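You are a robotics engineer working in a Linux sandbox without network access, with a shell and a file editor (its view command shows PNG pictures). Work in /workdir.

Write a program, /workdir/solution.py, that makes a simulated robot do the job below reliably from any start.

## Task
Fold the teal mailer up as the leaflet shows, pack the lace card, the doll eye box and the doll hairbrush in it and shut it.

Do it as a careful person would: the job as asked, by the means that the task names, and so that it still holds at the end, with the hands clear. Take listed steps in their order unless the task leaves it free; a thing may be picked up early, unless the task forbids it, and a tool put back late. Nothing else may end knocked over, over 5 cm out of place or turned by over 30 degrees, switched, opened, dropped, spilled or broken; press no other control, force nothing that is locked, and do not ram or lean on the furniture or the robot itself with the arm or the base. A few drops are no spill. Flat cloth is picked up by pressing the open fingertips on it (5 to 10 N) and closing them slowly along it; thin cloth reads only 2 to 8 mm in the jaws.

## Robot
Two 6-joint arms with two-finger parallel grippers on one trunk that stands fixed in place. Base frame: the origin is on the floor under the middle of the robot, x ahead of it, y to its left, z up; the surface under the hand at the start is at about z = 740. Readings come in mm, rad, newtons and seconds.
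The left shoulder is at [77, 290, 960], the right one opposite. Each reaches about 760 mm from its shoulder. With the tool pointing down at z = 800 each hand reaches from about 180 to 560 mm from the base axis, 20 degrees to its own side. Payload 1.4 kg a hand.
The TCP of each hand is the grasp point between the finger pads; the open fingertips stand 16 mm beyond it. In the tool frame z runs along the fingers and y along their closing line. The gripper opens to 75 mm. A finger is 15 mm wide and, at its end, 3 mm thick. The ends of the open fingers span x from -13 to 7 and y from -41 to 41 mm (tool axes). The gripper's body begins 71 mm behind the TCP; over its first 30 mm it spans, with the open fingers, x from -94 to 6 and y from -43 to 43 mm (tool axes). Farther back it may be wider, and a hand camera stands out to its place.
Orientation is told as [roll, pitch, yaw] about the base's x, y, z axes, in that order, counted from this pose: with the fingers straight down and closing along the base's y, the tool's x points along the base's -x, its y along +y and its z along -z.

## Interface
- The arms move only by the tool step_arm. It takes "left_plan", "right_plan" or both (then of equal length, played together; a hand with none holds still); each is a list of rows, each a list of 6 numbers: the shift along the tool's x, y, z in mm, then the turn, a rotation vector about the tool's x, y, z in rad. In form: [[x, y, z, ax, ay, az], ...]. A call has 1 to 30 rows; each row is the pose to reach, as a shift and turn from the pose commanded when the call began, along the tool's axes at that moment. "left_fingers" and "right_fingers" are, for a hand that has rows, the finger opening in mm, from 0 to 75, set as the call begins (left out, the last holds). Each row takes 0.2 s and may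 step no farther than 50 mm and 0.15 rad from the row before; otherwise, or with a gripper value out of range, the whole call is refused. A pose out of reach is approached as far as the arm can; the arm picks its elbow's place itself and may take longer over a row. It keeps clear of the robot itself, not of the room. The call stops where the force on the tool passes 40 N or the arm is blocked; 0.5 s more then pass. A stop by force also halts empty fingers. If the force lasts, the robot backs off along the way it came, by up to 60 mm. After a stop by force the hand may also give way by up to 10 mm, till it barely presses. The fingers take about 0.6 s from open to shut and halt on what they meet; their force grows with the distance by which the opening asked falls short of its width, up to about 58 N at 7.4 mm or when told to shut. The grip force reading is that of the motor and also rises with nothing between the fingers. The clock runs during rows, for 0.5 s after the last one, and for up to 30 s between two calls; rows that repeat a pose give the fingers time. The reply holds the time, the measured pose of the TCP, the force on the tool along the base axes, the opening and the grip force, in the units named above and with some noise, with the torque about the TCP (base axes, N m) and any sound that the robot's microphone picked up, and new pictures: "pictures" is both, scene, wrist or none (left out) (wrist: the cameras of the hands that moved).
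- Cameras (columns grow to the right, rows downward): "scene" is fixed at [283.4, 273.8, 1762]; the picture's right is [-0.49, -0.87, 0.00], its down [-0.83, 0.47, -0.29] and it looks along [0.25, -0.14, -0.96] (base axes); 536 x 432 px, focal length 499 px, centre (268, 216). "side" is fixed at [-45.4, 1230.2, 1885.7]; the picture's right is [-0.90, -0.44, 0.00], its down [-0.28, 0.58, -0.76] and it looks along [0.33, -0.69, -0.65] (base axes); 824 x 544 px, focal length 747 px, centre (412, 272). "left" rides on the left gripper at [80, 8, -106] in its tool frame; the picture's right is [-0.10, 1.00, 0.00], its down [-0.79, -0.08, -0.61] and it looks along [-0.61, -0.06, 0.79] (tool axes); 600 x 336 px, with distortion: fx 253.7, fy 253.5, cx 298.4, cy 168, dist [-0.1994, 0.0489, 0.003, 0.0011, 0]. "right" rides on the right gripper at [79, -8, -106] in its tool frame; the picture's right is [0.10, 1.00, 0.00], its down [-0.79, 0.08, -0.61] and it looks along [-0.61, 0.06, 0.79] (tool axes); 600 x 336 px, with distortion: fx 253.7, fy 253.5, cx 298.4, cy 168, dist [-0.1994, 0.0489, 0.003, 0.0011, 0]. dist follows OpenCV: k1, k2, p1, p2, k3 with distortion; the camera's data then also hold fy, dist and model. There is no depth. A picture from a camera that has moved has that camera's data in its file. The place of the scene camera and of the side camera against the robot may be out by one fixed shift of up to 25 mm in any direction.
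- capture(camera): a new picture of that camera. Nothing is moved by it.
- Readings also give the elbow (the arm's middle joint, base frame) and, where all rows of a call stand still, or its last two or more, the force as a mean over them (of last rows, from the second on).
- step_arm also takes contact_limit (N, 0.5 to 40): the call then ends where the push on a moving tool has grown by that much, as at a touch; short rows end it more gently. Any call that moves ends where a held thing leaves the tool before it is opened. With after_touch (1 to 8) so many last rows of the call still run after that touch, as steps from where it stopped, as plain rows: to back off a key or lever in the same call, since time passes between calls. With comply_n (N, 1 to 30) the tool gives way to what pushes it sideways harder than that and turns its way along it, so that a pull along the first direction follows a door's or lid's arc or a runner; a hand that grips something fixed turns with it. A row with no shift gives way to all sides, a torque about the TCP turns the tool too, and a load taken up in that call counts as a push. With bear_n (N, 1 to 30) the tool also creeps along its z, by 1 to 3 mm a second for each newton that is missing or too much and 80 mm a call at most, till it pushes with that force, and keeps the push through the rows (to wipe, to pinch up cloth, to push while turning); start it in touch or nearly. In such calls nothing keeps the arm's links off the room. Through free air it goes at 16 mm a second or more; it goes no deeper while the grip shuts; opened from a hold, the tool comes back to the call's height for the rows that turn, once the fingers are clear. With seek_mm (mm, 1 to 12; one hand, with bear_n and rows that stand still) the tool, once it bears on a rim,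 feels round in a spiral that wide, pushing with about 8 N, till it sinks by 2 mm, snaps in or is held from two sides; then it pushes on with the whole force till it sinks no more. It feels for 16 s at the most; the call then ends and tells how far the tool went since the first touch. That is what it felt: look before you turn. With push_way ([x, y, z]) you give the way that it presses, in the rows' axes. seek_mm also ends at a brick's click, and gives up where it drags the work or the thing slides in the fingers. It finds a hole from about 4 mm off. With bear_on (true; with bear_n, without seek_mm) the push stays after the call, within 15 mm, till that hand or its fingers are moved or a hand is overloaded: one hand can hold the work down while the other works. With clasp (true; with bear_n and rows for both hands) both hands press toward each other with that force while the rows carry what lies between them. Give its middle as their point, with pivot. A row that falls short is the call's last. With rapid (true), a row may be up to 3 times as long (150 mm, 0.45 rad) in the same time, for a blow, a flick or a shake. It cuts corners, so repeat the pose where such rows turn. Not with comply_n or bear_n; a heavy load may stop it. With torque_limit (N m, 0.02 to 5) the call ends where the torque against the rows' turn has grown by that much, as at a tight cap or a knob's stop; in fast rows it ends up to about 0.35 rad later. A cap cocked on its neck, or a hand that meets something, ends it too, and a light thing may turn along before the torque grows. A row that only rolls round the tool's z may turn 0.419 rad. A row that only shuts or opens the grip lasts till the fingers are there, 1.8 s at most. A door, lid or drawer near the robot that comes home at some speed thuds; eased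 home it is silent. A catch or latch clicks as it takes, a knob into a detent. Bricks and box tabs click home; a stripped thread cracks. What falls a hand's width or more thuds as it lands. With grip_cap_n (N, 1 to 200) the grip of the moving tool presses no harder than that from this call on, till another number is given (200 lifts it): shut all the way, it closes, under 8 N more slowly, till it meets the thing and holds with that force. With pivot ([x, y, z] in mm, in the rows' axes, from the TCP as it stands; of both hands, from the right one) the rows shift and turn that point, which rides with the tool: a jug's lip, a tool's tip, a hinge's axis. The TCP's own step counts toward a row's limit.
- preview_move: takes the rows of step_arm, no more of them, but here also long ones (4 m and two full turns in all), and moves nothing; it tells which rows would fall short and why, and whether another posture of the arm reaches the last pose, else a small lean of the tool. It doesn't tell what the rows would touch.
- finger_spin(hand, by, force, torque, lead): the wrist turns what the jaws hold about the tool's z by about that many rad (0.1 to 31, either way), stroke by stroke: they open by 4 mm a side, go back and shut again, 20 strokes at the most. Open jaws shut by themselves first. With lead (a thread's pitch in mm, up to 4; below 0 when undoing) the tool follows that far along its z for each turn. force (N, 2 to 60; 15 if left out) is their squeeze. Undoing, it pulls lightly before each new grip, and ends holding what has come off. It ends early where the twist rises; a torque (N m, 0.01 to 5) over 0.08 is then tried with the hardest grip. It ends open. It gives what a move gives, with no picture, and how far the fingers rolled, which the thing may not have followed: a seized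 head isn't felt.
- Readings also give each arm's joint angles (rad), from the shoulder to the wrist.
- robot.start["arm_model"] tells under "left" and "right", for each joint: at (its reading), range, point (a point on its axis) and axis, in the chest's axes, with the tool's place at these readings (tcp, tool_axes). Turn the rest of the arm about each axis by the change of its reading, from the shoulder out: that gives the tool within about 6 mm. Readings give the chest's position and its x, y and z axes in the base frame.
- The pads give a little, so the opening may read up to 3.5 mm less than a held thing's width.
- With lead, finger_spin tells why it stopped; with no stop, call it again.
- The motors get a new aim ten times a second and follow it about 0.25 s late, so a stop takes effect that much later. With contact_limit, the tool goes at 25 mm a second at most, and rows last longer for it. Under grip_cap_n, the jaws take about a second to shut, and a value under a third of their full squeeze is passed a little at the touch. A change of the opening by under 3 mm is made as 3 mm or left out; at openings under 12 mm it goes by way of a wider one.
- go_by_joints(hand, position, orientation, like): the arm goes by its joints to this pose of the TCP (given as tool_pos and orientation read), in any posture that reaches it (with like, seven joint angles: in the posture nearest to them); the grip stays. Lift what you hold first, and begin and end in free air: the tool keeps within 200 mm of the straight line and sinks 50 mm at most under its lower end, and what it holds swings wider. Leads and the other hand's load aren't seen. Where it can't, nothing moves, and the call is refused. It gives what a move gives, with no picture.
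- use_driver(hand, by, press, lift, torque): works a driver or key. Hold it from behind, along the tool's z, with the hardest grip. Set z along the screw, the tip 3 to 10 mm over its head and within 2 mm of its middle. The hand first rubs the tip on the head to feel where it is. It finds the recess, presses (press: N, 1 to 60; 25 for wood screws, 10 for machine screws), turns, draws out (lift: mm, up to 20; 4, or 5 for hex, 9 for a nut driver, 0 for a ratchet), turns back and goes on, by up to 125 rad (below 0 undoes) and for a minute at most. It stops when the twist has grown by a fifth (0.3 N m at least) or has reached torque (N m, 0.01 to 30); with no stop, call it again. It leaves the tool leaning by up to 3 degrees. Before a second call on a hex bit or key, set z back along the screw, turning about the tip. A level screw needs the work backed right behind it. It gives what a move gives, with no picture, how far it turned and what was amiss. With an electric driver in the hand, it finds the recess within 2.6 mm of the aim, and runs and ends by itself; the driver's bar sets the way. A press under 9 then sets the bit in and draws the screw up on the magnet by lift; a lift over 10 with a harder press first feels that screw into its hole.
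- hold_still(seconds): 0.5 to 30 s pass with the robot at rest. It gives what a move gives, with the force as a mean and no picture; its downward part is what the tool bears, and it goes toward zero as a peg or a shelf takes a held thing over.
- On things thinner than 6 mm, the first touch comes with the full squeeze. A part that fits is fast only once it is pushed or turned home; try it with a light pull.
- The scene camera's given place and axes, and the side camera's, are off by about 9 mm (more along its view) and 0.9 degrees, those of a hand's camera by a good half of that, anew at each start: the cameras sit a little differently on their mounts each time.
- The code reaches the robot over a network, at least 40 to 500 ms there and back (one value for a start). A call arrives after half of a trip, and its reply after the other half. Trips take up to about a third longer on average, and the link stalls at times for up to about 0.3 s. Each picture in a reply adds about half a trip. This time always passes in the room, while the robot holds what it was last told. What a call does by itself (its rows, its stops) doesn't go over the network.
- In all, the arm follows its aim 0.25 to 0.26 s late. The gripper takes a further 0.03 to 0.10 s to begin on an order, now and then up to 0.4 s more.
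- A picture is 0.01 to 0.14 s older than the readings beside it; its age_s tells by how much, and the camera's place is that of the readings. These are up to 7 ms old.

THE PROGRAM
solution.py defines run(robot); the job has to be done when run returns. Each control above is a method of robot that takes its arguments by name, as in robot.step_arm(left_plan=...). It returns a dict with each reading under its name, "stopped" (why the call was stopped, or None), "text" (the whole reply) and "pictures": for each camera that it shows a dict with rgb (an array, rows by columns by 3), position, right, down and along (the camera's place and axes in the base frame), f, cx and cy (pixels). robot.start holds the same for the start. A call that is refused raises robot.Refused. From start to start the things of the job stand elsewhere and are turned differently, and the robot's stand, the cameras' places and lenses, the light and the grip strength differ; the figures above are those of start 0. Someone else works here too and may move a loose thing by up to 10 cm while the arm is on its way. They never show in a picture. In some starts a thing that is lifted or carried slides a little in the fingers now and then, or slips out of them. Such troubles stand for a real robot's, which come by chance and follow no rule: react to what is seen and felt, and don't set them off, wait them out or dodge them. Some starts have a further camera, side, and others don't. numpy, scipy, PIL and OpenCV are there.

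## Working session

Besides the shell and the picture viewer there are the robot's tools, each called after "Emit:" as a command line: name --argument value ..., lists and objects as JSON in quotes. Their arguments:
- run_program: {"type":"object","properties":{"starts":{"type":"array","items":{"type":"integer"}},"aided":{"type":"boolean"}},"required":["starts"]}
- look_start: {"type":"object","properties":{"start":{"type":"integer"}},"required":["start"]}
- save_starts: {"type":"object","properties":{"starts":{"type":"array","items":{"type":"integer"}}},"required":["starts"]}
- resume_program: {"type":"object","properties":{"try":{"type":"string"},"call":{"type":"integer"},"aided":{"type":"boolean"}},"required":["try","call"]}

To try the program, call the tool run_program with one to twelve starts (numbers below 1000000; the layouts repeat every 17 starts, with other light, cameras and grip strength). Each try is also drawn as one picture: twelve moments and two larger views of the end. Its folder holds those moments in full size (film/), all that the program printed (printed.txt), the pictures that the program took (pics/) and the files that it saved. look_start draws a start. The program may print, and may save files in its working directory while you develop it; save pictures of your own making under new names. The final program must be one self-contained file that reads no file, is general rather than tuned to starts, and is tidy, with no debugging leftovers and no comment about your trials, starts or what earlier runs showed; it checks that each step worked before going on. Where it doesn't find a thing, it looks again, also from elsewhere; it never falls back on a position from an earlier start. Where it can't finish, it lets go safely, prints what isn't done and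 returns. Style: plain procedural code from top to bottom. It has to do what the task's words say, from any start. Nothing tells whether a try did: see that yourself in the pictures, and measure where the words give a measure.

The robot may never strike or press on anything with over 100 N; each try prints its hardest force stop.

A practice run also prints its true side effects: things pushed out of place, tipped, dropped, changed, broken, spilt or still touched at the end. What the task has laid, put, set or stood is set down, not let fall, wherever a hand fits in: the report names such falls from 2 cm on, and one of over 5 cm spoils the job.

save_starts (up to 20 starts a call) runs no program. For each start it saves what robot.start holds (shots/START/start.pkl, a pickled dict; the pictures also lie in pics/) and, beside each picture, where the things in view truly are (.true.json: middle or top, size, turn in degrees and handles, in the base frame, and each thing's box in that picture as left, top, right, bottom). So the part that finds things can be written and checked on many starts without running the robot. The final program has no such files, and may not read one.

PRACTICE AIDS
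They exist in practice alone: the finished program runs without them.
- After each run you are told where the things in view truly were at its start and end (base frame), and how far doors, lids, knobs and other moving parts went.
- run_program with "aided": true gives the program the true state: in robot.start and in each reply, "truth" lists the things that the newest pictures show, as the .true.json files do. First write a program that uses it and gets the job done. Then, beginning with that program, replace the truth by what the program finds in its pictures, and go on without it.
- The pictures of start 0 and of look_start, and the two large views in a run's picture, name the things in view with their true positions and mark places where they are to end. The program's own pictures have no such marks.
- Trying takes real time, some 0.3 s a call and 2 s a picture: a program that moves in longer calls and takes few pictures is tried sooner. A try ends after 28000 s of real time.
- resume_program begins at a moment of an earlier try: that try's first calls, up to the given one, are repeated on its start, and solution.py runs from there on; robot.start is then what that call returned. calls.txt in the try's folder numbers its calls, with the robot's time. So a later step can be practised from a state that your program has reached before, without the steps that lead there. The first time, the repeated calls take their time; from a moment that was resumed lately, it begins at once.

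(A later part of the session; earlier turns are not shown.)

```bash
cd /workdir && cat src/a_math.py src/b_arm.py src/c_mailer.py
```

```text
"""Folds a roll-end mailer with two arms, packs three things in it and shuts it.

Lengths are in mm and poses are 4 x 4 matrices in the world frame, in which the table top is z = TABLE.
"""
import re
from itertools import product
from types import SimpleNamespace

import cv2
import numpy as np
from scipy.ndimage import map_coordinates
from scipy.sparse.csgraph import dijkstra
from scipy.spatial.distance import cdist
from scipy.spatial.transform import Rotation

TABLE = 740.0
HANDS = ("left", "right")
S = SimpleNamespace()


class Trouble(Exception):
    """A step has gone wrong."""


# ---------------------------------------------------------------- geometry

DOWN = np.diag([-1.0, 1.0, -1.0])
UP = np.array([0.0, 0.0, 1.0])


def vec(*x):
    return np.array(x[0] if len(x) == 1 else x, float)


def unit(v):
    v = np.asarray(v, float)
    return v / (np.linalg.norm(v, axis=-1, keepdims=True) + 1e-12)


def turn(rotvec):
    return cv2.Rodrigues(np.asarray(rotvec, float))[0]


def rotvec_of(R):
    return Rotation.from_matrix(R).as_rotvec()


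def frame(R, p):
    M = np.eye(4)
    M[:3, :3], M[:3, 3] = R, p
    return M


def inverse(M):
    return frame(M[:3, :3].T, -M[:3, :3].T @ M[:3, 3])


def apply(M, X):
    return np.asarray(X, float) @ M[:3, :3].T + M[:3, 3]


def nudge(x):
    """The pose of a shift x[:3] and a turn x[3:6]."""
    return frame(turn(x[3:6]), x[:3])


def twist_of(M):
    return np.r_[M[:3, 3], rotvec_of(M[:3, :3])]


def on_table(x, y, yaw, z=TABLE):
    return frame(turn([0, 0, yaw]), [x, y, z])


def raised(pose, shift):
    return frame(pose[:3, :3], pose[:3, 3] + shift)


def squared_up(R):
    u, _, v = np.linalg.svd(R)
    return u @ v


def wrap(angle, period=2 * np.pi):
    return (angle + period / 2) % period - period / 2


def jacobian(f, x, steps):
    r = f(x)
    return r, np.stack([(f(x + np.eye(len(x))[i] * s) - r) / s for i, s in enumerate(steps)], 1)


# ---------------------------------------------------------------- the arms' model

JOINTS, ELBOW = [0, 1, 3, 4, 5, 6], 2
CHEST = vec(0, 0, 960)
TIP = vec(-0.7, 0, 16)
STIFFNESS = vec(80, 80, 80, 10, 10, 10)
FRICTION = vec(4, 14.5, 11, 9, 7, 8) / 1000
# With the command much farther ahead of the tool than this, the robot takes the arm for blocked.
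MOST_LEAD = 92.0
# What is estimated for an arm, as (expected, spread): joint offsets, flex under weight (rad per N m),
# backlash, the place of its base and the place of its camera on the mount.
ARM_GUESS = np.r_[np.zeros(6), vec(0, 0.75, 2.5, 9, 9, 0) / 1000, vec(3, 1.2, 1, 0.8, 1.6, 0.7) / 1000, np.zeros(12)]
ARM_SPREAD = np.r_[vec(8, 12, 12, 40, 30, 45) / 1000, vec(0.01, 0.5, 1, 3, 5, 0.01) / 1000, np.full(6, 0.001),
                   [12, 4, 2.5, 0.002, 0.002, 0.002], [4, 4, 8, 0.007, 0.007, 0.007]]


def read_pose(reply, hand):
    return frame(Rotation.from_euler("xyz", reply[hand + "_orientation"]).as_matrix() @ DOWN, reply[hand + "_tool_pos"])


def camera_pose(picture):
    return frame(squared_up(vec([picture["right"], picture["down"], picture["along"]]).T), picture["position"])


def make_arm(start, hand):
    model = start["arm_model"][hand]
    arm = SimpleNamespace(
        at=vec(model["at"])[JOINTS], limits=vec(model["range"])[JOINTS], axes=unit(vec(model["axis"])[JOINTS]),
        points=vec(model["point"])[JOINTS] + CHEST, home=frame(squared_up(vec(model["tool_axes"]).T), model["tcp"] + CHEST),
        mount=inverse(read_pose(start, hand)) @ camera_pose(start["pictures"][hand]),
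        errors=ARM_GUESS.copy(), commanded=read_pose(start, hand), opening=start[hand + "_grip_width"])
    arm.usable = arm.limits.copy()
    arm.usable[ELBOW, 0] = np.radians(21)
    arm.q, arm.aim, arm.way, arm.push = arm.at.copy(), arm.at.copy(), np.zeros(6), np.zeros(3)
    arm.extra, arm.contact, arm.load, arm.lost = np.zeros(3), TIP, np.zeros((0, 3)), True
    return arm


def forward(arm, q):
    """The TCP's pose as the motors read it, with each joint's axis and a point on it."""
    M, axes, points = np.eye(4), np.zeros((6, 3)), np.zeros((6, 3))
    for i in range(6):
        axes[i], points[i] = M[:3, :3] @ arm.axes[i], M[:3, :3] @ arm.points[i] + M[:3, 3]
        R = turn(arm.axes[i] * (q[i] - arm.at[i]))
        M = M @ frame(R, arm.points[i] - R @ arm.points[i])
    return M @ arm.home, axes, points


def solve_joints(arm, goal, q):
    """Joint angles near q for a pose as the motors read it, and how far they miss it."""
    weights, q = vec(1, 1, 1, 200, 200, 200), np.array(q)
    for _ in range(60):
        M, axes, points = forward(arm, q)
        miss = np.r_[goal[:3, 3] - M[:3, 3], rotvec_of(goal[:3, :3] @ M[:3, :3].T)] * weights
        if np.linalg.norm(miss) < 0.02:
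            break
        Jm = np.vstack([np.cross(axes, M[:3, 3] - points).T, axes.T]) * weights[:, None]
        step = np.linalg.solve(Jm.T @ Jm + 20 * np.eye(6), Jm.T @ miss)
        q = np.clip(q + step * min(1, 0.4 / (abs(step).max() + 1e-12)), *arm.limits.T)
    return q, np.linalg.norm(miss)


def weight_torques(arm, q):
    M, axes, points = forward(arm, q)
    links = [(1.47, 2, points[1:3].mean(0)), (0.98, 3, points[2:4].mean(0)), (0.47, 4, points[3:5].mean(0)),
             (0.4, 5, points[5]), (0.7, 6, apply(M, [-44, 0, -90]))]
    lever = np.stack([axes[:, 1], -axes[:, 0], np.zeros(6)], 1)
    torques = np.zeros(6)
    for mass, n, middle in links:
        torques[:n] += 9.81e-3 * mass * ((middle - points[:n]) * lever[:n]).sum(1)
    return torques


def base_pose(arm, errors, stand):
    foot = frame(np.eye(3), arm.points[0])
    chest = frame(np.eye(3), CHEST)
    return chest @ nudge(stand) @ inverse(chest) @ foot @ nudge(errors[18:24]) @ inverse(foot)


def link_angles(errors, q, way, torques):
    return q + errors[:6] + errors[6:12] * torques - errors[12:18] * way


def true_pose(hand):
    """Where the TCP really is, by the last readings."""
    arm = S.arms[hand]
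    q = link_angles(arm.errors, arm.q, arm.way, weight_torques(arm, arm.q))
    return base_pose(arm, arm.errors, S.stand) @ forward(arm, q)[0]


def true_mount(arm):
    return arm.mount @ nudge(arm.errors[24:30])


def motor_angles(hand, goal, near):
    """The motor angles, backlash aside, that bring the TCP to a true pose, and how far they miss it."""
    arm = S.arms[hand]
    seed = np.clip(near, *arm.usable.T) + arm.errors[:6]
    q, miss = solve_joints(arm, inverse(base_pose(arm, arm.errors, S.stand)) @ goal, seed)
    q = q - arm.errors[:6] - arm.errors[6:12] * weight_torques(arm, q)
    return q, miss + 200 * np.abs(q - np.clip(q, *arm.usable.T)).sum()


# ---------------------------------------------------------------- moving

def call(name, **arguments):
    """Runs a control of the robot and keeps its readings."""
    try:
        reply = getattr(S.robot, name)(**arguments)
    except S.robot.Refused as refusal:
        raise Trouble(f"{name} was refused: {refusal}") from None
    if "left_tool_pos" in reply:
        S.reply = reply
        S.clicks += reply["text"].count("click")
        for hand, arm in S.arms.items():
            arm.q = solve_joints(arm, read_pose(reply, hand), vec(reply[hand + "_joint angles"])[JOINTS])[0]
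            arm.way = np.clip((arm.aim - arm.q) / (0.5 * FRICTION), -1, 1)
    return reply


def part_way(A, B, share):
    return frame(turn(share * rotvec_of(B[:3, :3] @ A[:3, :3].T)) @ A[:3, :3], A[:3, 3] + share * (B[:3, 3] - A[:3, 3]))


def between(A, B, step, angle=0.1):
    """Even poses from A (left out) to B."""
    twist = twist_of(inverse(A) @ B)
    n = int(max(1, np.ceil(np.linalg.norm(twist[:3]) / step), np.ceil(np.linalg.norm(twist[3:]) / angle)))
    return [part_way(A, B, i / n) for i in range(1, n + 1)]


def lose_command(*hands):
    """Notes that the robot has changed the commanded poses; they are near the measured ones."""
    for hand in hands:
        arm = S.arms[hand]
        arm.commanded, arm.aim, arm.lost = read_pose(S.reply, hand), arm.q.copy(), True


def send(aims, fingers=None, jolts=0, **options):
    """Plays lists of motor aims, one list a hand, in as many calls as they need.

    Card that comes free between the fingers ends a call; unless a thing is being carried, the rest is then played on.
    So it is, more gently, after as many stops by force as jolts are expected.
    """
    rows, S.working = {hand: [] for hand in aims}, next(iter(aims))
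    for i in range(max(len(a) for a in aims.values())):
        legs = {hand: (rows[hand][-1] if i else (S.arms[hand].commanded, None), a[min(i, len(a) - 1)]) for hand, a in aims.items()}
        legs = {hand: (last[0], forward(S.arms[hand], aim)[0], aim) for hand, (last, aim) in legs.items()}
        n = max(len(between(A, B, 48, 0.145)) for A, B, _ in legs.values())
        for hand, (A, B, aim) in legs.items():
            rows[hand] += [(part_way(A, B, k / n), aim) for k in range(1, n + 1)]
    for first in range(0, len(next(iter(rows.values()))), 30):
        arguments = dict(options)
        for hand in aims:
            arm, part = S.arms[hand], rows[hand][first:first + 30]
            arguments[hand + "_plan"] = [twist_of(inverse(arm.commanded) @ pose).tolist() for pose, _ in part]
            arm.commanded, arm.aim = part[-1][0], solve_joints(arm, *part[-1])[0]
            if fingers and fingers.get(hand) is not None:
                arguments[hand + "_fingers"] = arm.opening = float(fingers[hand])
        reply = call("step_arm", **arguments)
        if reply["stopped"]:
            done = first + int((re.findall(r"row (\d+)", reply["stopped"]) or [1])[0]) - 1
            rest = {hand: [aim for _, aim in rows[hand][done:]] for hand in aims}
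            rest.update({hand: [arm.aim] for hand, arm in S.arms.items() if hand not in aims})
            lose_command(*HANDS)
            if "left the tool" in reply["stopped"] and not any(len(arm.load) for arm in S.arms.values()):
                return send(rest, fingers, jolts, **options)
            if "force on the tool" in reply["stopped"] and jolts:
                rest.update({hand: [aim + (S.arms[hand].q - aim) / 4 for aim in rest[hand]] for hand in aims})
                return send(rest, fingers, jolts - 1, **options)
            raise Trouble(reply["stopped"])
        for hand in aims:
            if f"{hand} hand out of reach" in reply["text"]:
                lose_command(hand)
                S.caution += 8
                raise Trouble(f"the {hand} arm was held back")
    return reply


def out_of_reach(hand, pose):
    """The trouble of a pose out of reach; for the next try the mailer is to lie a little nearer or farther."""
    away = (pose[:3, 3] - S.arms[hand].points[0]) * (1, 1, 0)
    S.aside = np.clip(S.aside + 7 * unit(away) * np.sign(360 - np.linalg.norm(away)), -15, 15)
    return Trouble(f"the {hand} hand cannot reach {pose[:3, 3].round()}")


def aims_along(hand, path, pushes):
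    """Motor aims that lead the TCP through true poses in spite of friction and backlash, exerting these forces."""
    arm = S.arms[hand]
    lash = arm.errors[12:18]
    before, way, aims = arm.q - lash * arm.way, arm.way.copy(), []
    for pose, force in zip(path, pushes):
        q, miss = motor_angles(hand, pose, before)
        if miss > 3:
            raise out_of_reach(hand, pose)
        way = np.clip(way + (q - before) / 0.0012, -1, 1)
        M, axes, points = forward(arm, q)
        levers = np.cross(axes, apply(M, arm.contact) - points)
        lead = levers @ force / 1000 / STIFFNESS
        lead *= MOST_LEAD / max(MOST_LEAD, np.linalg.norm(lead @ levers))
        aims.append(np.clip(q + way * (FRICTION + lash) + lead, *arm.usable.T))
        before = q
    arm.goal, arm.push = path[-1], pushes[-1]
    return aims


def rows_to(hand, poses, step, push):
    """Poses and forces, row by row, of straight lines through poses; push (N) is one force for all or one for each."""
    arm, path, pushes = S.arms[hand], [], []
    last, last_force = arm.goal, arm.push
    for pose, force in zip(poses, np.broadcast_to(np.zeros(3) if push is None else push, (len(poses), 3))):
        leg = between(last, pose, step, min(0.13, 0.03 + step / 200))
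        leg += [pose] * (int(np.linalg.norm(force - last_force) / 2) - len(leg))
        path += leg
        pushes += list(np.linspace(last_force, force, len(leg) + 1)[1:])
        last, last_force = pose, force
    return path, pushes


def follow(hand, poses, step=20, fingers=None, push=None, rest=1, **options):
    """Moves in straight lines through true poses, step mm to a row."""
    path, pushes = rows_to(hand, poses, step, push)
    return send({hand: aims_along(hand, path + path[-1:] * rest, pushes + pushes[-1:] * rest)}, {hand: fingers}, **options)


def settle(hand, within=0.8):
    """Works off what is left between the hand and its goal in free air."""
    arm = S.arms[hand]
    for _ in range(4):
        if np.linalg.norm(true_pose(hand)[:3, 3] - arm.goal[:3, 3]) < within:
            break
        short = motor_angles(hand, arm.goal, arm.q)[0] - (arm.q - arm.errors[12:18] * arm.way)
        pushing = np.sign(short) * (arm.aim - arm.q) > 0.5 * FRICTION
        aim = np.where(pushing, arm.aim + short, arm.q + short + 0.85 * np.sign(short) * FRICTION)
        send({hand: [np.where(abs(short) > 0.001, aim, arm.aim)] * 2})


def jump(hand, pose):
    """Goes to a true pose by the joints, which also makes the commanded pose known."""
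    arm = S.arms[hand]
    arm.aim = motor_angles(hand, pose, arm.q)[0]
    target = forward(arm, arm.aim)[0]
    angles = Rotation.from_matrix(target[:3, :3] @ DOWN).as_euler("xyz")
    call("go_by_joints", hand=hand, position=target[:3, 3].tolist(), orientation=angles.tolist(), like=np.insert(arm.aim, 2, 0).tolist())
    arm.commanded, arm.goal, arm.lost = target, pose, False


def fingertip(hand):
    return apply(true_pose(hand), TIP)


def guide(hand, poses, axes, pushes, most, step=8, fingers=None, slack=24):
    """Leads the fingertips through poses against a load, pushing harder where they trail, by slack mm at most.

    The pushes expected and the most that is added to them (N) are given along each pose's own axes.
    """
    arm, count = S.arms[hand], len(poses)
    for pose, R, push in zip(poses, np.broadcast_to(axes, (count, 3, 3)), np.broadcast_to(pushes, (count, 3))):
        follow(hand, [pose], step=step, fingers=fingers, push=R @ (push + arm.extra), rest=0)
        lag = apply(pose, TIP) - fingertip(hand)
        if np.linalg.norm(lag) > slack:
            raise Trouble(f"the {hand} fingers are held up")
        M, joints, points = forward(arm, arm.q)
        levers = np.cross(joints, apply(M, TIP) - points)
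        give = levers.T @ (levers / STIFFNESS[:, None]) / 1000
        more = 0.7 * np.linalg.solve(give + 1.5 * np.eye(3), lag)
        arm.extra = np.clip(arm.extra + R.T @ more, -vec(most), most)
# ---------------------------------------------------------------- the mailer's model
# The mailer's frame lies on the table under the middle of its floor: u runs to the lid, v to the left.

CARD = 2.8
HALF_DEPTH, HALF_WIDTH, WALL = 61.5, 98.0, 73.0
SIDES = {"left": 1, "right": -1}


def make_panels():
    """Each panel as it lies in the flat blank: its parent, a point on its crease, its way from there, its outline."""
    def both(half):
        return half + [(u, -v) for u, v in half[::-1]]

    ear = [(62.8, 94.5), (131.7, 94.5), (129.5, 127), (115.8, 151.5), (68, 151.5), (63.5, 149)]
    rows = [("floor", None, (0, 0), (1, 0), both([(-61.5, 98), (61.5, 98)])),
            ("front", "floor", (-61.5, 0), (-1, 0), both([(-61.5, 94.5), (-133.8, 94.5), (-133.8, 11), (-127, 8), (-123, 2)])),
            ("back", "floor", (61.5, 0), (1, 0), both([(61.5, 94.5), (134.5, 94.5)])),
            ("lid", "back", (134.5, 0), (1, 0), both([(134.5, 87), (253, 87)])),
            ("tuck", "lid", (253, 0), (1, 0), both([(253, 81.8), (300.4, 81.6), (312.5, 76.1), (318.8, 64.2)]))]
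    sided = [("front ear", "front", 94.5, [(-u, v) for u, v in ear]), ("back ear", "back", 94.5, ear),
             ("wing", "lid", 87, [(135.5, 87), (246, 87), (223.7, 149.9), (186.8, 149.9), (169.8, 138.1), (153.1, 123.1), (142, 107.4)]),
             ("outer", "floor", 98, [(-62.3, 98), (62.3, 98), (62.3, 171), (-62.3, 171)]),
             ("top", "{} outer", 171, [(-58.5, 171), (58.5, 171), (58.2, 178), (-58.2, 178)]),
             ("inner", "{} top", 178, [(-58.2, 178), (58.2, 178), (55.2, 248.2), (-55.2, 248.2)])]
    for side, s in SIDES.items():
        rows += [(f"{side} {name}", parent.format(side), (0, s * crease), (0, s), [(u, s * v) for u, v in outline])
                 for name, parent, crease, outline in sided]
    panels = {}
    for name, parent, crease, way, outline in rows:
        outline = vec(outline)
        if cv2.contourArea(outline.astype(np.float32), True) < 0:
            outline = outline[::-1]
        panels[name] = SimpleNamespace(parent=parent, crease=vec(*crease, CARD / 2), axis=np.cross([*way, 0], UP), outline=outline)
    return panels


PANELS = make_panels()
FOLDS = list(PANELS)[1:]


def make_mailer(x, y, yaw):
    return SimpleNamespace(place=vec(x, y, yaw), angles=dict.fromkeys(FOLDS, 0.0))


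def panel_poses(mailer):
    """For each panel, the pose that takes its points in the flat blank to the world. Angles are in degrees."""
    poses = {"floor": on_table(*mailer.place)}
    for name in FOLDS:
        panel = PANELS[name]
        R = turn(panel.axis * np.radians(mailer.angles[name]))
        poses[name] = poses[panel.parent] @ frame(R, panel.crease - R @ panel.crease)
    return poses


def inside(outline, points):
    a, b = outline, np.roll(outline, -1, 0)
    x, y = points[:, :1], points[:, 1:2]
    crossing = (a[:, 1] > y) != (b[:, 1] > y)
    return (crossing & (x < a[:, 0] + (y - a[:, 1]) * (b[:, 0] - a[:, 0]) / (b[:, 1] - a[:, 1] + 1e-12))).sum(1) % 2 == 1


def make_rims():
    """Points along the panels' outlines: (panel's number, place, outward normal, whether the card is cut there)."""
    rows = []
    for number, panel in enumerate(PANELS.values()):
        for a, b in zip(panel.outline, np.roll(panel.outline, -1, 0)):
            length, (du, dv) = np.linalg.norm(b - a), unit(b - a)
            if length > 10:
                rows += [(number, *(a + (b - a) * t / length), 0, dv, -du, 0) for t in np.linspace(3, length - 3, int(length / 5))]
    rows = vec(rows)
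    joined = sum(inside(panel.outline, rows[:, 1:3] + 0.3 * rows[:, 4:6]) for panel in PANELS.values())
    return rows[:, 0].astype(int), rows[:, 1:4], rows[:, 4:7], joined == 0


RIM_PANEL, RIM_POINT, RIM_NORMAL, RIM_CUT = make_rims()


def carried_by(name):
    """A panel and all that hang on it."""
    return [name] + [n for child in FOLDS if PANELS[child].parent == name for n in carried_by(child)]


def refolded(angles, mailer=None):
    mailer = mailer or S.mailer
    return SimpleNamespace(place=mailer.place, angles={**mailer.angles, **angles})


def ray_hits(poses, eye, points):
    """For rays from the eye through the points: the share of the way at which each meets each panel (else inf)."""
    shares = np.full((len(points), len(PANELS)), np.inf)
    for number, (name, panel) in enumerate(PANELS.items()):
        back = inverse(poses[name])
        e, p = apply(back, eye), apply(back, points)
        face = CARD if e[2] > CARD / 2 else 0.0
        share = (e[2] - face) / (e[2] - p[:, 2] + 1e-12)
        hit = (share > 0) & inside(panel.outline, e + share[:, None] * (p - e))
        shares[hit, number] = share[hit]
    return shares
```

```bash
cd /workdir && cat src/d_vision.py src/d_vision2.py
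```

```text
# ---------------------------------------------------------------- seeing

# A finger's edges as its camera sees them (tool frame, y from the finger's inner face).
FINGER_CORNERS = vec([[7.22, 2.24, 8.31], [7.24, 7.37, -20.41], [7.68, 21.58, -48.43],
                      [8.73, -0.86, 12.37], [-4.54, -1.52, 10.53], [-45.29, 0.97, -34.16]])


def project(picture, camera, points):
    local = (np.asarray(points, float) - camera[:3, 3]) @ camera[:3, :3]
    depth = np.maximum(local[..., 2], 1e-3)
    x, y = np.clip(local[..., 0] / depth, -9, 9), np.clip(local[..., 1] / depth, -9, 9)
    if "dist" in picture:
        k1, k2, p1, p2, k3 = picture["dist"]
        r = x * x + y * y
        grow = 1 + r * (k1 + r * (k2 + r * k3))
        x, y = x * grow + 2 * p1 * x * y + p2 * (r + 2 * x * x), y * grow + p1 * (r + 2 * y * y) + 2 * p2 * x * y
    return np.stack([picture["f"] * x + picture["cx"], picture.get("fy", picture["f"]) * y + picture["cy"]], -1)


def take_view(name):
    """A new picture, with what is known of its camera's place and of where the arms hide things."""
    view = SimpleNamespace(name=name, picture=call("capture", camera=name)["pictures"][name])
    if name in HANDS:
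        arm = S.arms[name]
        view.q, view.way, view.opening = arm.q.copy(), arm.way.copy(), S.reply[name + "_grip_width"]
        view.torques = weight_torques(arm, arm.q)
        view.camera = true_pose(name) @ true_mount(arm)
    else:
        view.camera = S.fixed_cameras.setdefault(name, camera_pose(view.picture))
    return develop(view, [arm_balls(hand, arm.q, S.reply[hand + "_grip_width"]) for hand, arm in S.arms.items()])


def develop(view, arms):
    rgb = view.picture["rgb"].astype(np.float32)
    view.teal, view.bright = (rgb[..., 1] + rgb[..., 2]) / 2 - rgb[..., 0], rgb[..., 1]
    view.tint, view.free = view.teal / (view.bright + 12), np.ones(rgb.shape[:2], np.float32)
    for middles, radii in arms:
        local = apply(inverse(view.camera), middles)
        seen = (unit(local)[:, 2] > 0.47) & (local[:, 2] > radii + 20)
        sizes = view.picture["f"] * (radii[seen] + (3.5 if view.name in HANDS else 12)) / local[seen, 2]
        for pixel, size in zip(project(view.picture, view.camera, middles[seen]), sizes):
            cv2.circle(view.free, pixel.round().astype(int).tolist(), int(size), 0, -1)
    return view


def sample(image, pixels, outside=0.0):
    return map_coordinates(image, [pixels[..., 1], pixels[..., 0]], order=1, cval=outside)


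def from_above(view, image, corner, size, z=TABLE, pitch=2.0):
    """An image of the view laid on a level plane; its rows run along x and its columns along y from the corner."""
    x, y = np.meshgrid(*[corner[i] + np.arange(0, size[i], pitch) for i in (0, 1)], indexing="ij")
    pixels = project(view.picture, view.camera, np.stack([x, y, np.full_like(x, z)], -1)).astype(np.float32)
    return cv2.remap(image, pixels[..., 0], pixels[..., 1], cv2.INTER_LINEAR)


def profiles(image, pixels, normals, reach):
    offsets = np.arange(-reach - 5, reach + 5.01, 0.5)
    return offsets, sample(image, pixels[:, None] + offsets[None, :, None] * normals[:, None], np.nan)


def step_place(offsets, values, best):
    """The middle of the fall in each profile around its sample number best + 10."""
    falls, rows, near = np.nan_to_num(values[:, :-2] - values[:, 2:]), np.arange(len(best)), np.arange(-4, 5)
    weights = np.clip(falls[rows[:, None], best[:, None] + 9 + near], 0, None)
    weights = np.clip(weights - 0.3 * weights.max(1, keepdims=True), 0, None)
    return offsets[best + 10] + 0.5 * (weights @ near) / (weights.sum(1) + 1e-9)


def picture_normals(view, camera, points, tangents, outward):
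    pixels = project(view.picture, camera, points)
    along = unit(project(view.picture, camera, points + 0.3 * tangents) - pixels)
    normals = np.c_[along[:, 1], -along[:, 0]]
    return pixels, normals * np.sign(((project(view.picture, camera, points + 0.3 * outward) - pixels) * normals).sum(1))[:, None]


def find_rims(view, camera, mailer, reach, among=True):
    """Where the mailer's silhouette and cut edges lie in a picture, within reach pixels of where the model has them."""
    poses, eye, chosen = panel_poses(mailer), camera[:3, 3], np.flatnonzero(np.ones(len(RIM_PANEL), bool) & among)
    stack = vec(list(poses.values()))[RIM_PANEL[chosen]]
    R, origin = stack[:, :3, :3], stack[:, :3, 3]
    flat = RIM_POINT[chosen] + UP * CARD * (((eye - origin) * R[:, :, 2]).sum(1) > CARD / 2)[:, None]
    points, outward = np.einsum("nij,nj->ni", R, flat) + origin, np.einsum("nij,nj->ni", R, RIM_NORMAL[chosen])
    tangents, sight = np.cross(outward, R[:, :, 2]), points - eye
    across = unit(np.cross(tangents, sight))
    across *= np.sign((across * outward).sum(1))[:, None]
    pixel = np.linalg.norm(sight, axis=1, keepdims=True) / view.picture["f"]
    pixels, normals = picture_normals(view, camera, points, tangents, outward)
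    shares = ray_hits(poses, eye, np.vstack([points - 0.3 * outward, points + across * pixel, points + 3.5 * across * pixel]))
    nearest = shares.min(1).reshape(3, -1)
    keep = (nearest[0] > 0.985) & (unit(sight) @ camera[:3, 2] > 0.47) & (sample(view.free, pixels + 2 * normals) > 0.9)
    outline = np.isinf(nearest[1:]).all(0) & (abs((unit(sight) * R[:, :, 2]).sum(1)) > 0.12)
    cut = RIM_CUT[chosen] & (CARD * abs((across * R[:, :, 2]).sum(1)) > 1.1 * pixel[:, 0]) & ((sight * outward).sum(1) < 0)
    keep &= outline | (cut & (nearest[2] > 1.03))
    pixels, normals, outline = pixels[keep], normals[keep], outline[keep, None]
    offsets, teal = profiles(view.teal, pixels, normals, reach)
    tint, bright = [np.nan_to_num(profiles(image, pixels, normals, reach)[1]) for image in (view.tint, view.bright)]
    fall = np.nan_to_num(teal[:, :-4] - teal[:, 4:], nan=-1)[:, 8:-8]
    inner, near, far = tint[:, 5:-15], tint[:, 12:-8], tint[:, 20:]
    fall[~np.where(outline, (bright[:, 20:] > 45) & (far < 0.45 * inner), near < 0.72 * inner) | (inner < 0.19)] = -1
    best = (fall / (1 + (offsets[10:-10] / (2 * reach)) ** 2)).argmax(1)
    found = fall[np.arange(len(best)), best] > np.where(outline[:, 0], 8, 6)
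    seen, panels = pixels + step_place(offsets, teal, best)[:, None] * normals, RIM_PANEL[chosen][keep]
    return SimpleNamespace(panel=panels[found], flat=flat[keep][found], seen=seen[found], normals=normals[found], expected=panels,
                           trust=np.where(outline[found, 0], 1, 0.4))


def rim_misses(view, camera, poses, rims):
    stack = poses[rims.panel]
    points = np.einsum("nij,nj->ni", stack[:, :3, :3], rims.flat) + stack[:, :3, 3]
    return ((project(view.picture, camera, points) - rims.seen) * rims.normals).sum(1)


def fit_pose(pose, find, misses, spread, reaches):
    """Refines a camera's pose by edges; gives it with the information (inverse covariance) that the edges hold."""
    x, information, good = np.zeros(6), np.zeros((6, 6)), 0
    for reach in reaches:
        edges = find(pose @ nudge(x), reach)
        if len(edges.seen) < 12:
            return pose, np.zeros((6, 6)), 0
        for _ in range(4):
            r, Jm = jacobian(lambda y: misses(pose @ nudge(y), edges), x, spread * 1e-3)
            weights = 1 / (1 + (r / (reach / 7)) ** 2) / (reach / 4) ** 2
            information = Jm.T @ (Jm * weights[:, None])
            x = x - np.linalg.solve(information + np.diag(spread ** -2.0), Jm.T @ (weights * r) + x / spread ** 2)
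        good = int((abs(r) < 0.6).sum())
    return pose @ nudge(x), information, good


def locate_camera(view, mailer, spread, reaches):
    poses = vec(list(panel_poses(mailer).values()))
    return fit_pose(view.camera, lambda camera, reach: find_rims(view, camera, mailer, reach),
                    lambda camera, rims: rim_misses(view, camera, poses, rims), spread, reaches)


def find_fingers(view, mount, reach):
    """Where the fingers' edges lie in a hand's picture, within reach pixels of where this mount has them."""
    lines = [(0, 1, 8, (0, 1, 0)), (1, 2, 8, (0, 1, 0)), (0, 3, 1, (0, 0, 1))]
    if view.opening > 20:
        lines += [(3, 4, 3, (0, -1, 0)), (4, 5, 8, (0, -1, 0))]
    rows = []
    for a, b, count, outward in lines:
        along = FINGER_CORNERS[b] - FINGER_CORNERS[a]
        for t in np.linspace(0, 1, count + 2)[1:-1]:
            rows += [vec([FINGER_CORNERS[a] + t * along + (0, view.opening / 2, 0), unit(along), outward]) * (1, s, 1) for s in (-1, 1)]
    points, tangents, outward = vec(rows).transpose(1, 0, 2)
    pixels, normals = picture_normals(view, mount, points, tangents, outward)
    offsets, bright = profiles(view.bright, pixels, normals, reach)
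    level = np.log(np.nan_to_num(bright) + 25)
    rise = np.where(bright[:, 6:-14] < 75, (level[:, 4:] - level[:, :-4])[:, 8:-8], 0)
    best = rise.argmax(1)
    found = rise[np.arange(len(best)), best] > 0.3
    seen = pixels + step_place(offsets, -bright, best)[:, None] * normals
    return SimpleNamespace(points=points[found], seen=seen[found], normals=normals[found])


def locate_mount(view):
    arm = S.arms[view.name]
    return fit_pose(true_mount(arm), lambda mount, reach: find_fingers(view, mount, reach),
                    lambda mount, e: ((project(view.picture, mount, e.points) - e.seen) * e.normals).sum(1),
                    ARM_SPREAD[24:], (20, 12, 6, 3, 3))


def search_mailer(view, yaws):
    """The place (x, y, yaw) at which the mailer, folded as it is, best covers the teal in a view, and the share covered."""
    corner, size, pitch, eye = vec(-250, -900), (1500, 1800), 5.0, view.camera[:3, 3]
    score = from_above(view, np.where(view.tint > 0.25, 1, -0.15).astype(np.float32) * view.free, corner, size, pitch=pitch)
    best = -np.inf, None
    for yaw in yaws:
        shape, place = np.zeros((161, 161), np.float32), S.mailer.place[:2]
        for name, pose in panel_poses(SimpleNamespace(place=(*place, yaw), angles=S.mailer.angles)).items():
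            rays = apply(pose, np.pad(PANELS[name].outline, ((0, 0), (0, 1)))) - eye
            cells = ((eye + rays * (TABLE - eye[2]) / rays[:, 2:])[:, :2] - place) / pitch + 80
            cv2.fillPoly(shape, [np.round(cells[:, ::-1]).astype(np.int32)], 1.0)
        rim = cv2.dilate(shape, np.ones((9, 9))) - shape
        _, value, _, (column, row) = cv2.minMaxLoc(cv2.matchTemplate(score, shape - rim, cv2.TM_CCORR) / shape.sum())
        if value > best[0]:
            best = value, vec(*(corner + pitch * (vec(row, column) + 80)), yaw)
    return best[1], best[0]


# ---------------------------------------------------------------- calibrating

STAND_SPREAD = vec(6, 6, 15, 0.02, 0.02, 0.01)
FIXED_SPREAD = vec(18, 18, 25, 0.016, 0.016, 0.016)
POSE_NOISE = vec(0.3, 0.3, 0.3, 0.0012, 0.0012, 0.0012)


def whitener(information, noise):
    """A matrix that scales a pose's miss to unit spread, given the edges' information and the model's own noise."""
    covariance = np.linalg.inv(information + np.diag((300 * noise) ** -2.0)) + np.diag(noise ** 2)
    return np.linalg.cholesky(np.linalg.inv(covariance)).T


def add_sighting(view, wide):
    """Keeps where a hand's camera stood against the flat blank and against its own fingers."""
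    spread = vec(12, 12, 12, 0.04, 0.04, 0.04) if wide else vec(5, 5, 5, 0.015, 0.015, 0.015)
    camera, information, good = locate_camera(view, S.mailer, spread, (36, 24, 14, 8, 4, 3, 3) if wide else (16, 8, 4, 3, 3))
    mount, mount_information, mount_good = locate_mount(view)
    if good < 60:
        return False
    S.sightings.append(SimpleNamespace(
        hand=view.name, q=view.q, way=view.way, torques=view.torques,
        camera=inverse(on_table(*S.mailer.place)) @ camera, white=whitener(information, POSE_NOISE),
        mount=mount, mount_white=whitener(mount_information * (mount_good > 20), 5 * POSE_NOISE)))
    return True


def calibrate():
    """Fits both arms' errors, the stand's and the blank's place to all sightings so far. Tells how many of each hand agree."""
    def misses(x, sighting):
        arm = S.arms[sighting.hand]
        errors, stand, place = x[:30], x[30:36], x[36:]
        mount = arm.mount @ nudge(errors[24:])
        tool = base_pose(arm, errors, stand) @ forward(arm, link_angles(errors, sighting.q, sighting.way, sighting.torques))[0]
        return np.r_[sighting.white @ twist_of(inverse(on_table(*place) @ sighting.camera) @ tool @ mount),
                     sighting.mount_white @ twist_of(inverse(sighting.mount) @ mount)]

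    x = np.r_[S.arms["left"].errors, S.arms["right"].errors, S.stand, S.mailer.place]
    guess = np.r_[ARM_GUESS, ARM_GUESS, np.zeros(6), S.mailer.place]
    spread = np.r_[ARM_SPREAD, ARM_SPREAD, STAND_SPREAD, 40, 40, 0.2]
    for _ in range(3):
        normal, slope, agreeing = np.diag(spread ** -2.0), (x - guess) / spread ** 2, dict.fromkeys(HANDS, 0)
        for sighting in S.sightings:
            used = np.r_[30 * HANDS.index(sighting.hand) + np.arange(30), 60:69]
            r, Jm = jacobian(lambda y: misses(y, sighting), x[used], spread[used] * 1e-3)
            weights = np.repeat([1 / (1 + (part ** 2).sum() / 40) for part in (r[:6], r[6:])], 6)
            normal[np.ix_(used, used)] += Jm.T @ (Jm * weights[:, None])
            slope[used] += Jm.T @ (weights * r)
            agreeing[sighting.hand] += np.linalg.norm(r[:6]) < 9
        x = x - np.linalg.solve(normal, slope)
    S.arms["left"].errors, S.arms["right"].errors, S.stand, S.mailer.place = np.split(x, (30, 60, 66))
    return agreeing


# ---------------------------------------------------------------- following the mailer

VIEW_SPREAD = {True: vec(0.6, 0.6, 0.6, 0.002, 0.002, 0.002), False: vec(1.5, 1.5, 1.5, 0.0015, 0.0015, 0.0015)}


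def fit_mailer(views, shift, folds, reaches):
    """Fits the mailer's place (off by about shift mm) and these folds (name: degrees of doubt) to its silhouette."""
    names, count = list(folds), 3 + len(folds)
    guess = np.r_[S.mailer.place, [S.mailer.angles[n] for n in names], np.zeros(6 * len(views))]
    spread = np.r_[shift, shift, shift / 150, list(folds.values()), np.ravel([VIEW_SPREAD[v.name in HANDS] for v in views])]

    def shaped(x):
        return SimpleNamespace(place=x[:3], angles={**S.mailer.angles, **dict(zip(names, x[3:count]))})

    x = guess.copy()
    for reach in reaches:
        rims = [find_rims(v, v.camera @ nudge(x[count + 6 * i:][:6]), shaped(x), reach) for i, v in enumerate(views)]
        for _ in range(3):
            steps = spread * 1e-3
            poses = [vec(list(panel_poses(shaped(x + np.eye(len(x))[k] * steps[k] * (k < count))).values())) for k in range(count + 1)]
            normal, slope = np.diag(spread ** -2.0), (x - guess) / spread ** 2
            for i, (view, edges) in enumerate(zip(views, rims)):
                own = np.arange(6) + count + 6 * i
                r, camera_part = jacobian(lambda y: rim_misses(view, view.camera @ nudge(y), poses[-1], edges), x[own], steps[own])
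                camera = view.camera @ nudge(x[own])
                Jm = np.column_stack([(rim_misses(view, camera, poses[k], edges) - r) / steps[k] for k in range(count)] + [camera_part])
                weights, used = edges.trust / (1 + (r / (reach / 7)) ** 2) / (reach / 3) ** 2, np.r_[:count, own]
                normal[np.ix_(used, used)] += Jm.T @ (Jm * weights[:, None])
                slope[used] += Jm.T @ (weights * r)
            x = x - np.linalg.solve(normal, slope)
    S.mailer = shaped(x)
    return [view.camera @ nudge(x[count + 6 * i:][:6]) for i, view in enumerate(views)]


def rim_counts(views, cameras, mailer, names, reach=1.5):
    """For each panel, how many of its rim points are seen where the model has them, and how many should be."""
    among = np.isin(RIM_PANEL, [list(PANELS).index(name) for name in names])
    rims = [find_rims(view, camera, mailer, reach, among) for view, camera in zip(views, cameras)]
    return [sum(np.bincount(getattr(r, part), minlength=len(PANELS)) for r in rims) for part in ("panel", "expected")]


def side_angles(side, outer, bend):
    """The folds of a side whose two upper creases are bent by so much in all and left to themselves."""
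    top = np.interp(bend, (20, 60, 115, 180), (0, 8, 39, 90))
    return {f"{side} outer": outer, f"{side} top": top, f"{side} inner": bend - top}


def scan_fold(views, cameras, name):
    """Sets a fold to the angle, of all that it may have, that the pictures bear out best; an outer wall or the lid with what hangs on it."""
    def support(angles):
        found, expected = rim_counts(views, cameras, refolded(angles), carried_by(name), 2.5)
        weights = [1 if panel in angles else 0.5 for panel in PANELS]
        return weights @ (found - 0.4 * expected) - 0.03 * max([abs(angles[n] - S.mailer.angles[n]) for n in angles])

    if "outer" in name:
        side = name.split()[0]
        choices = [side_angles(side, outer, bend) for outer in range(0, 76, 5) for bend in range(15, 136, 8)] + [side_angles(side, 90, 180)]
    elif name == "lid":
        choices = [{name: lid, "tuck": tuck} for lid in range(0, 64, 3) for tuck in (50, 62, 74)]
        choices += [{name: lid, "tuck": np.interp(lid, (60, 75, 90), (104, 100, 88))} for lid in range(58, 92, 3)]
    else:
        choices = [{name: angle} for angle in range(0, 126, 3 if name == "back" else 5)]
    S.mailer = refolded(max([{n: S.mailer.angles[n] for n in choices[0]}] + choices, key=support))


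def read_mailer(views, changed, shift=10):
    """Finds the mailer's place and folds in pictures, where some may have changed by much. Tells the share that fits."""
    loose = [n for name in changed for n in (carried_by(name) if "outer" in name else [name])]
    folds = {name: 10 if name in loose else 2.5 if angle > 3 else 0.4 for name, angle in S.mailer.angles.items()}
    cameras = fit_mailer(views, shift, folds, (22, 14, 8, 4))
    for name in FOLDS:
        if name in changed:
            scan_fold(views, cameras, name)
    cameras = fit_mailer(views, 3, {name: min(doubt, 4) for name, doubt in folds.items()}, (5, 3, 3))
    found, expected = rim_counts(views, cameras, S.mailer, PANELS)
    return found.sum() / max(expected.sum(), 80)
```

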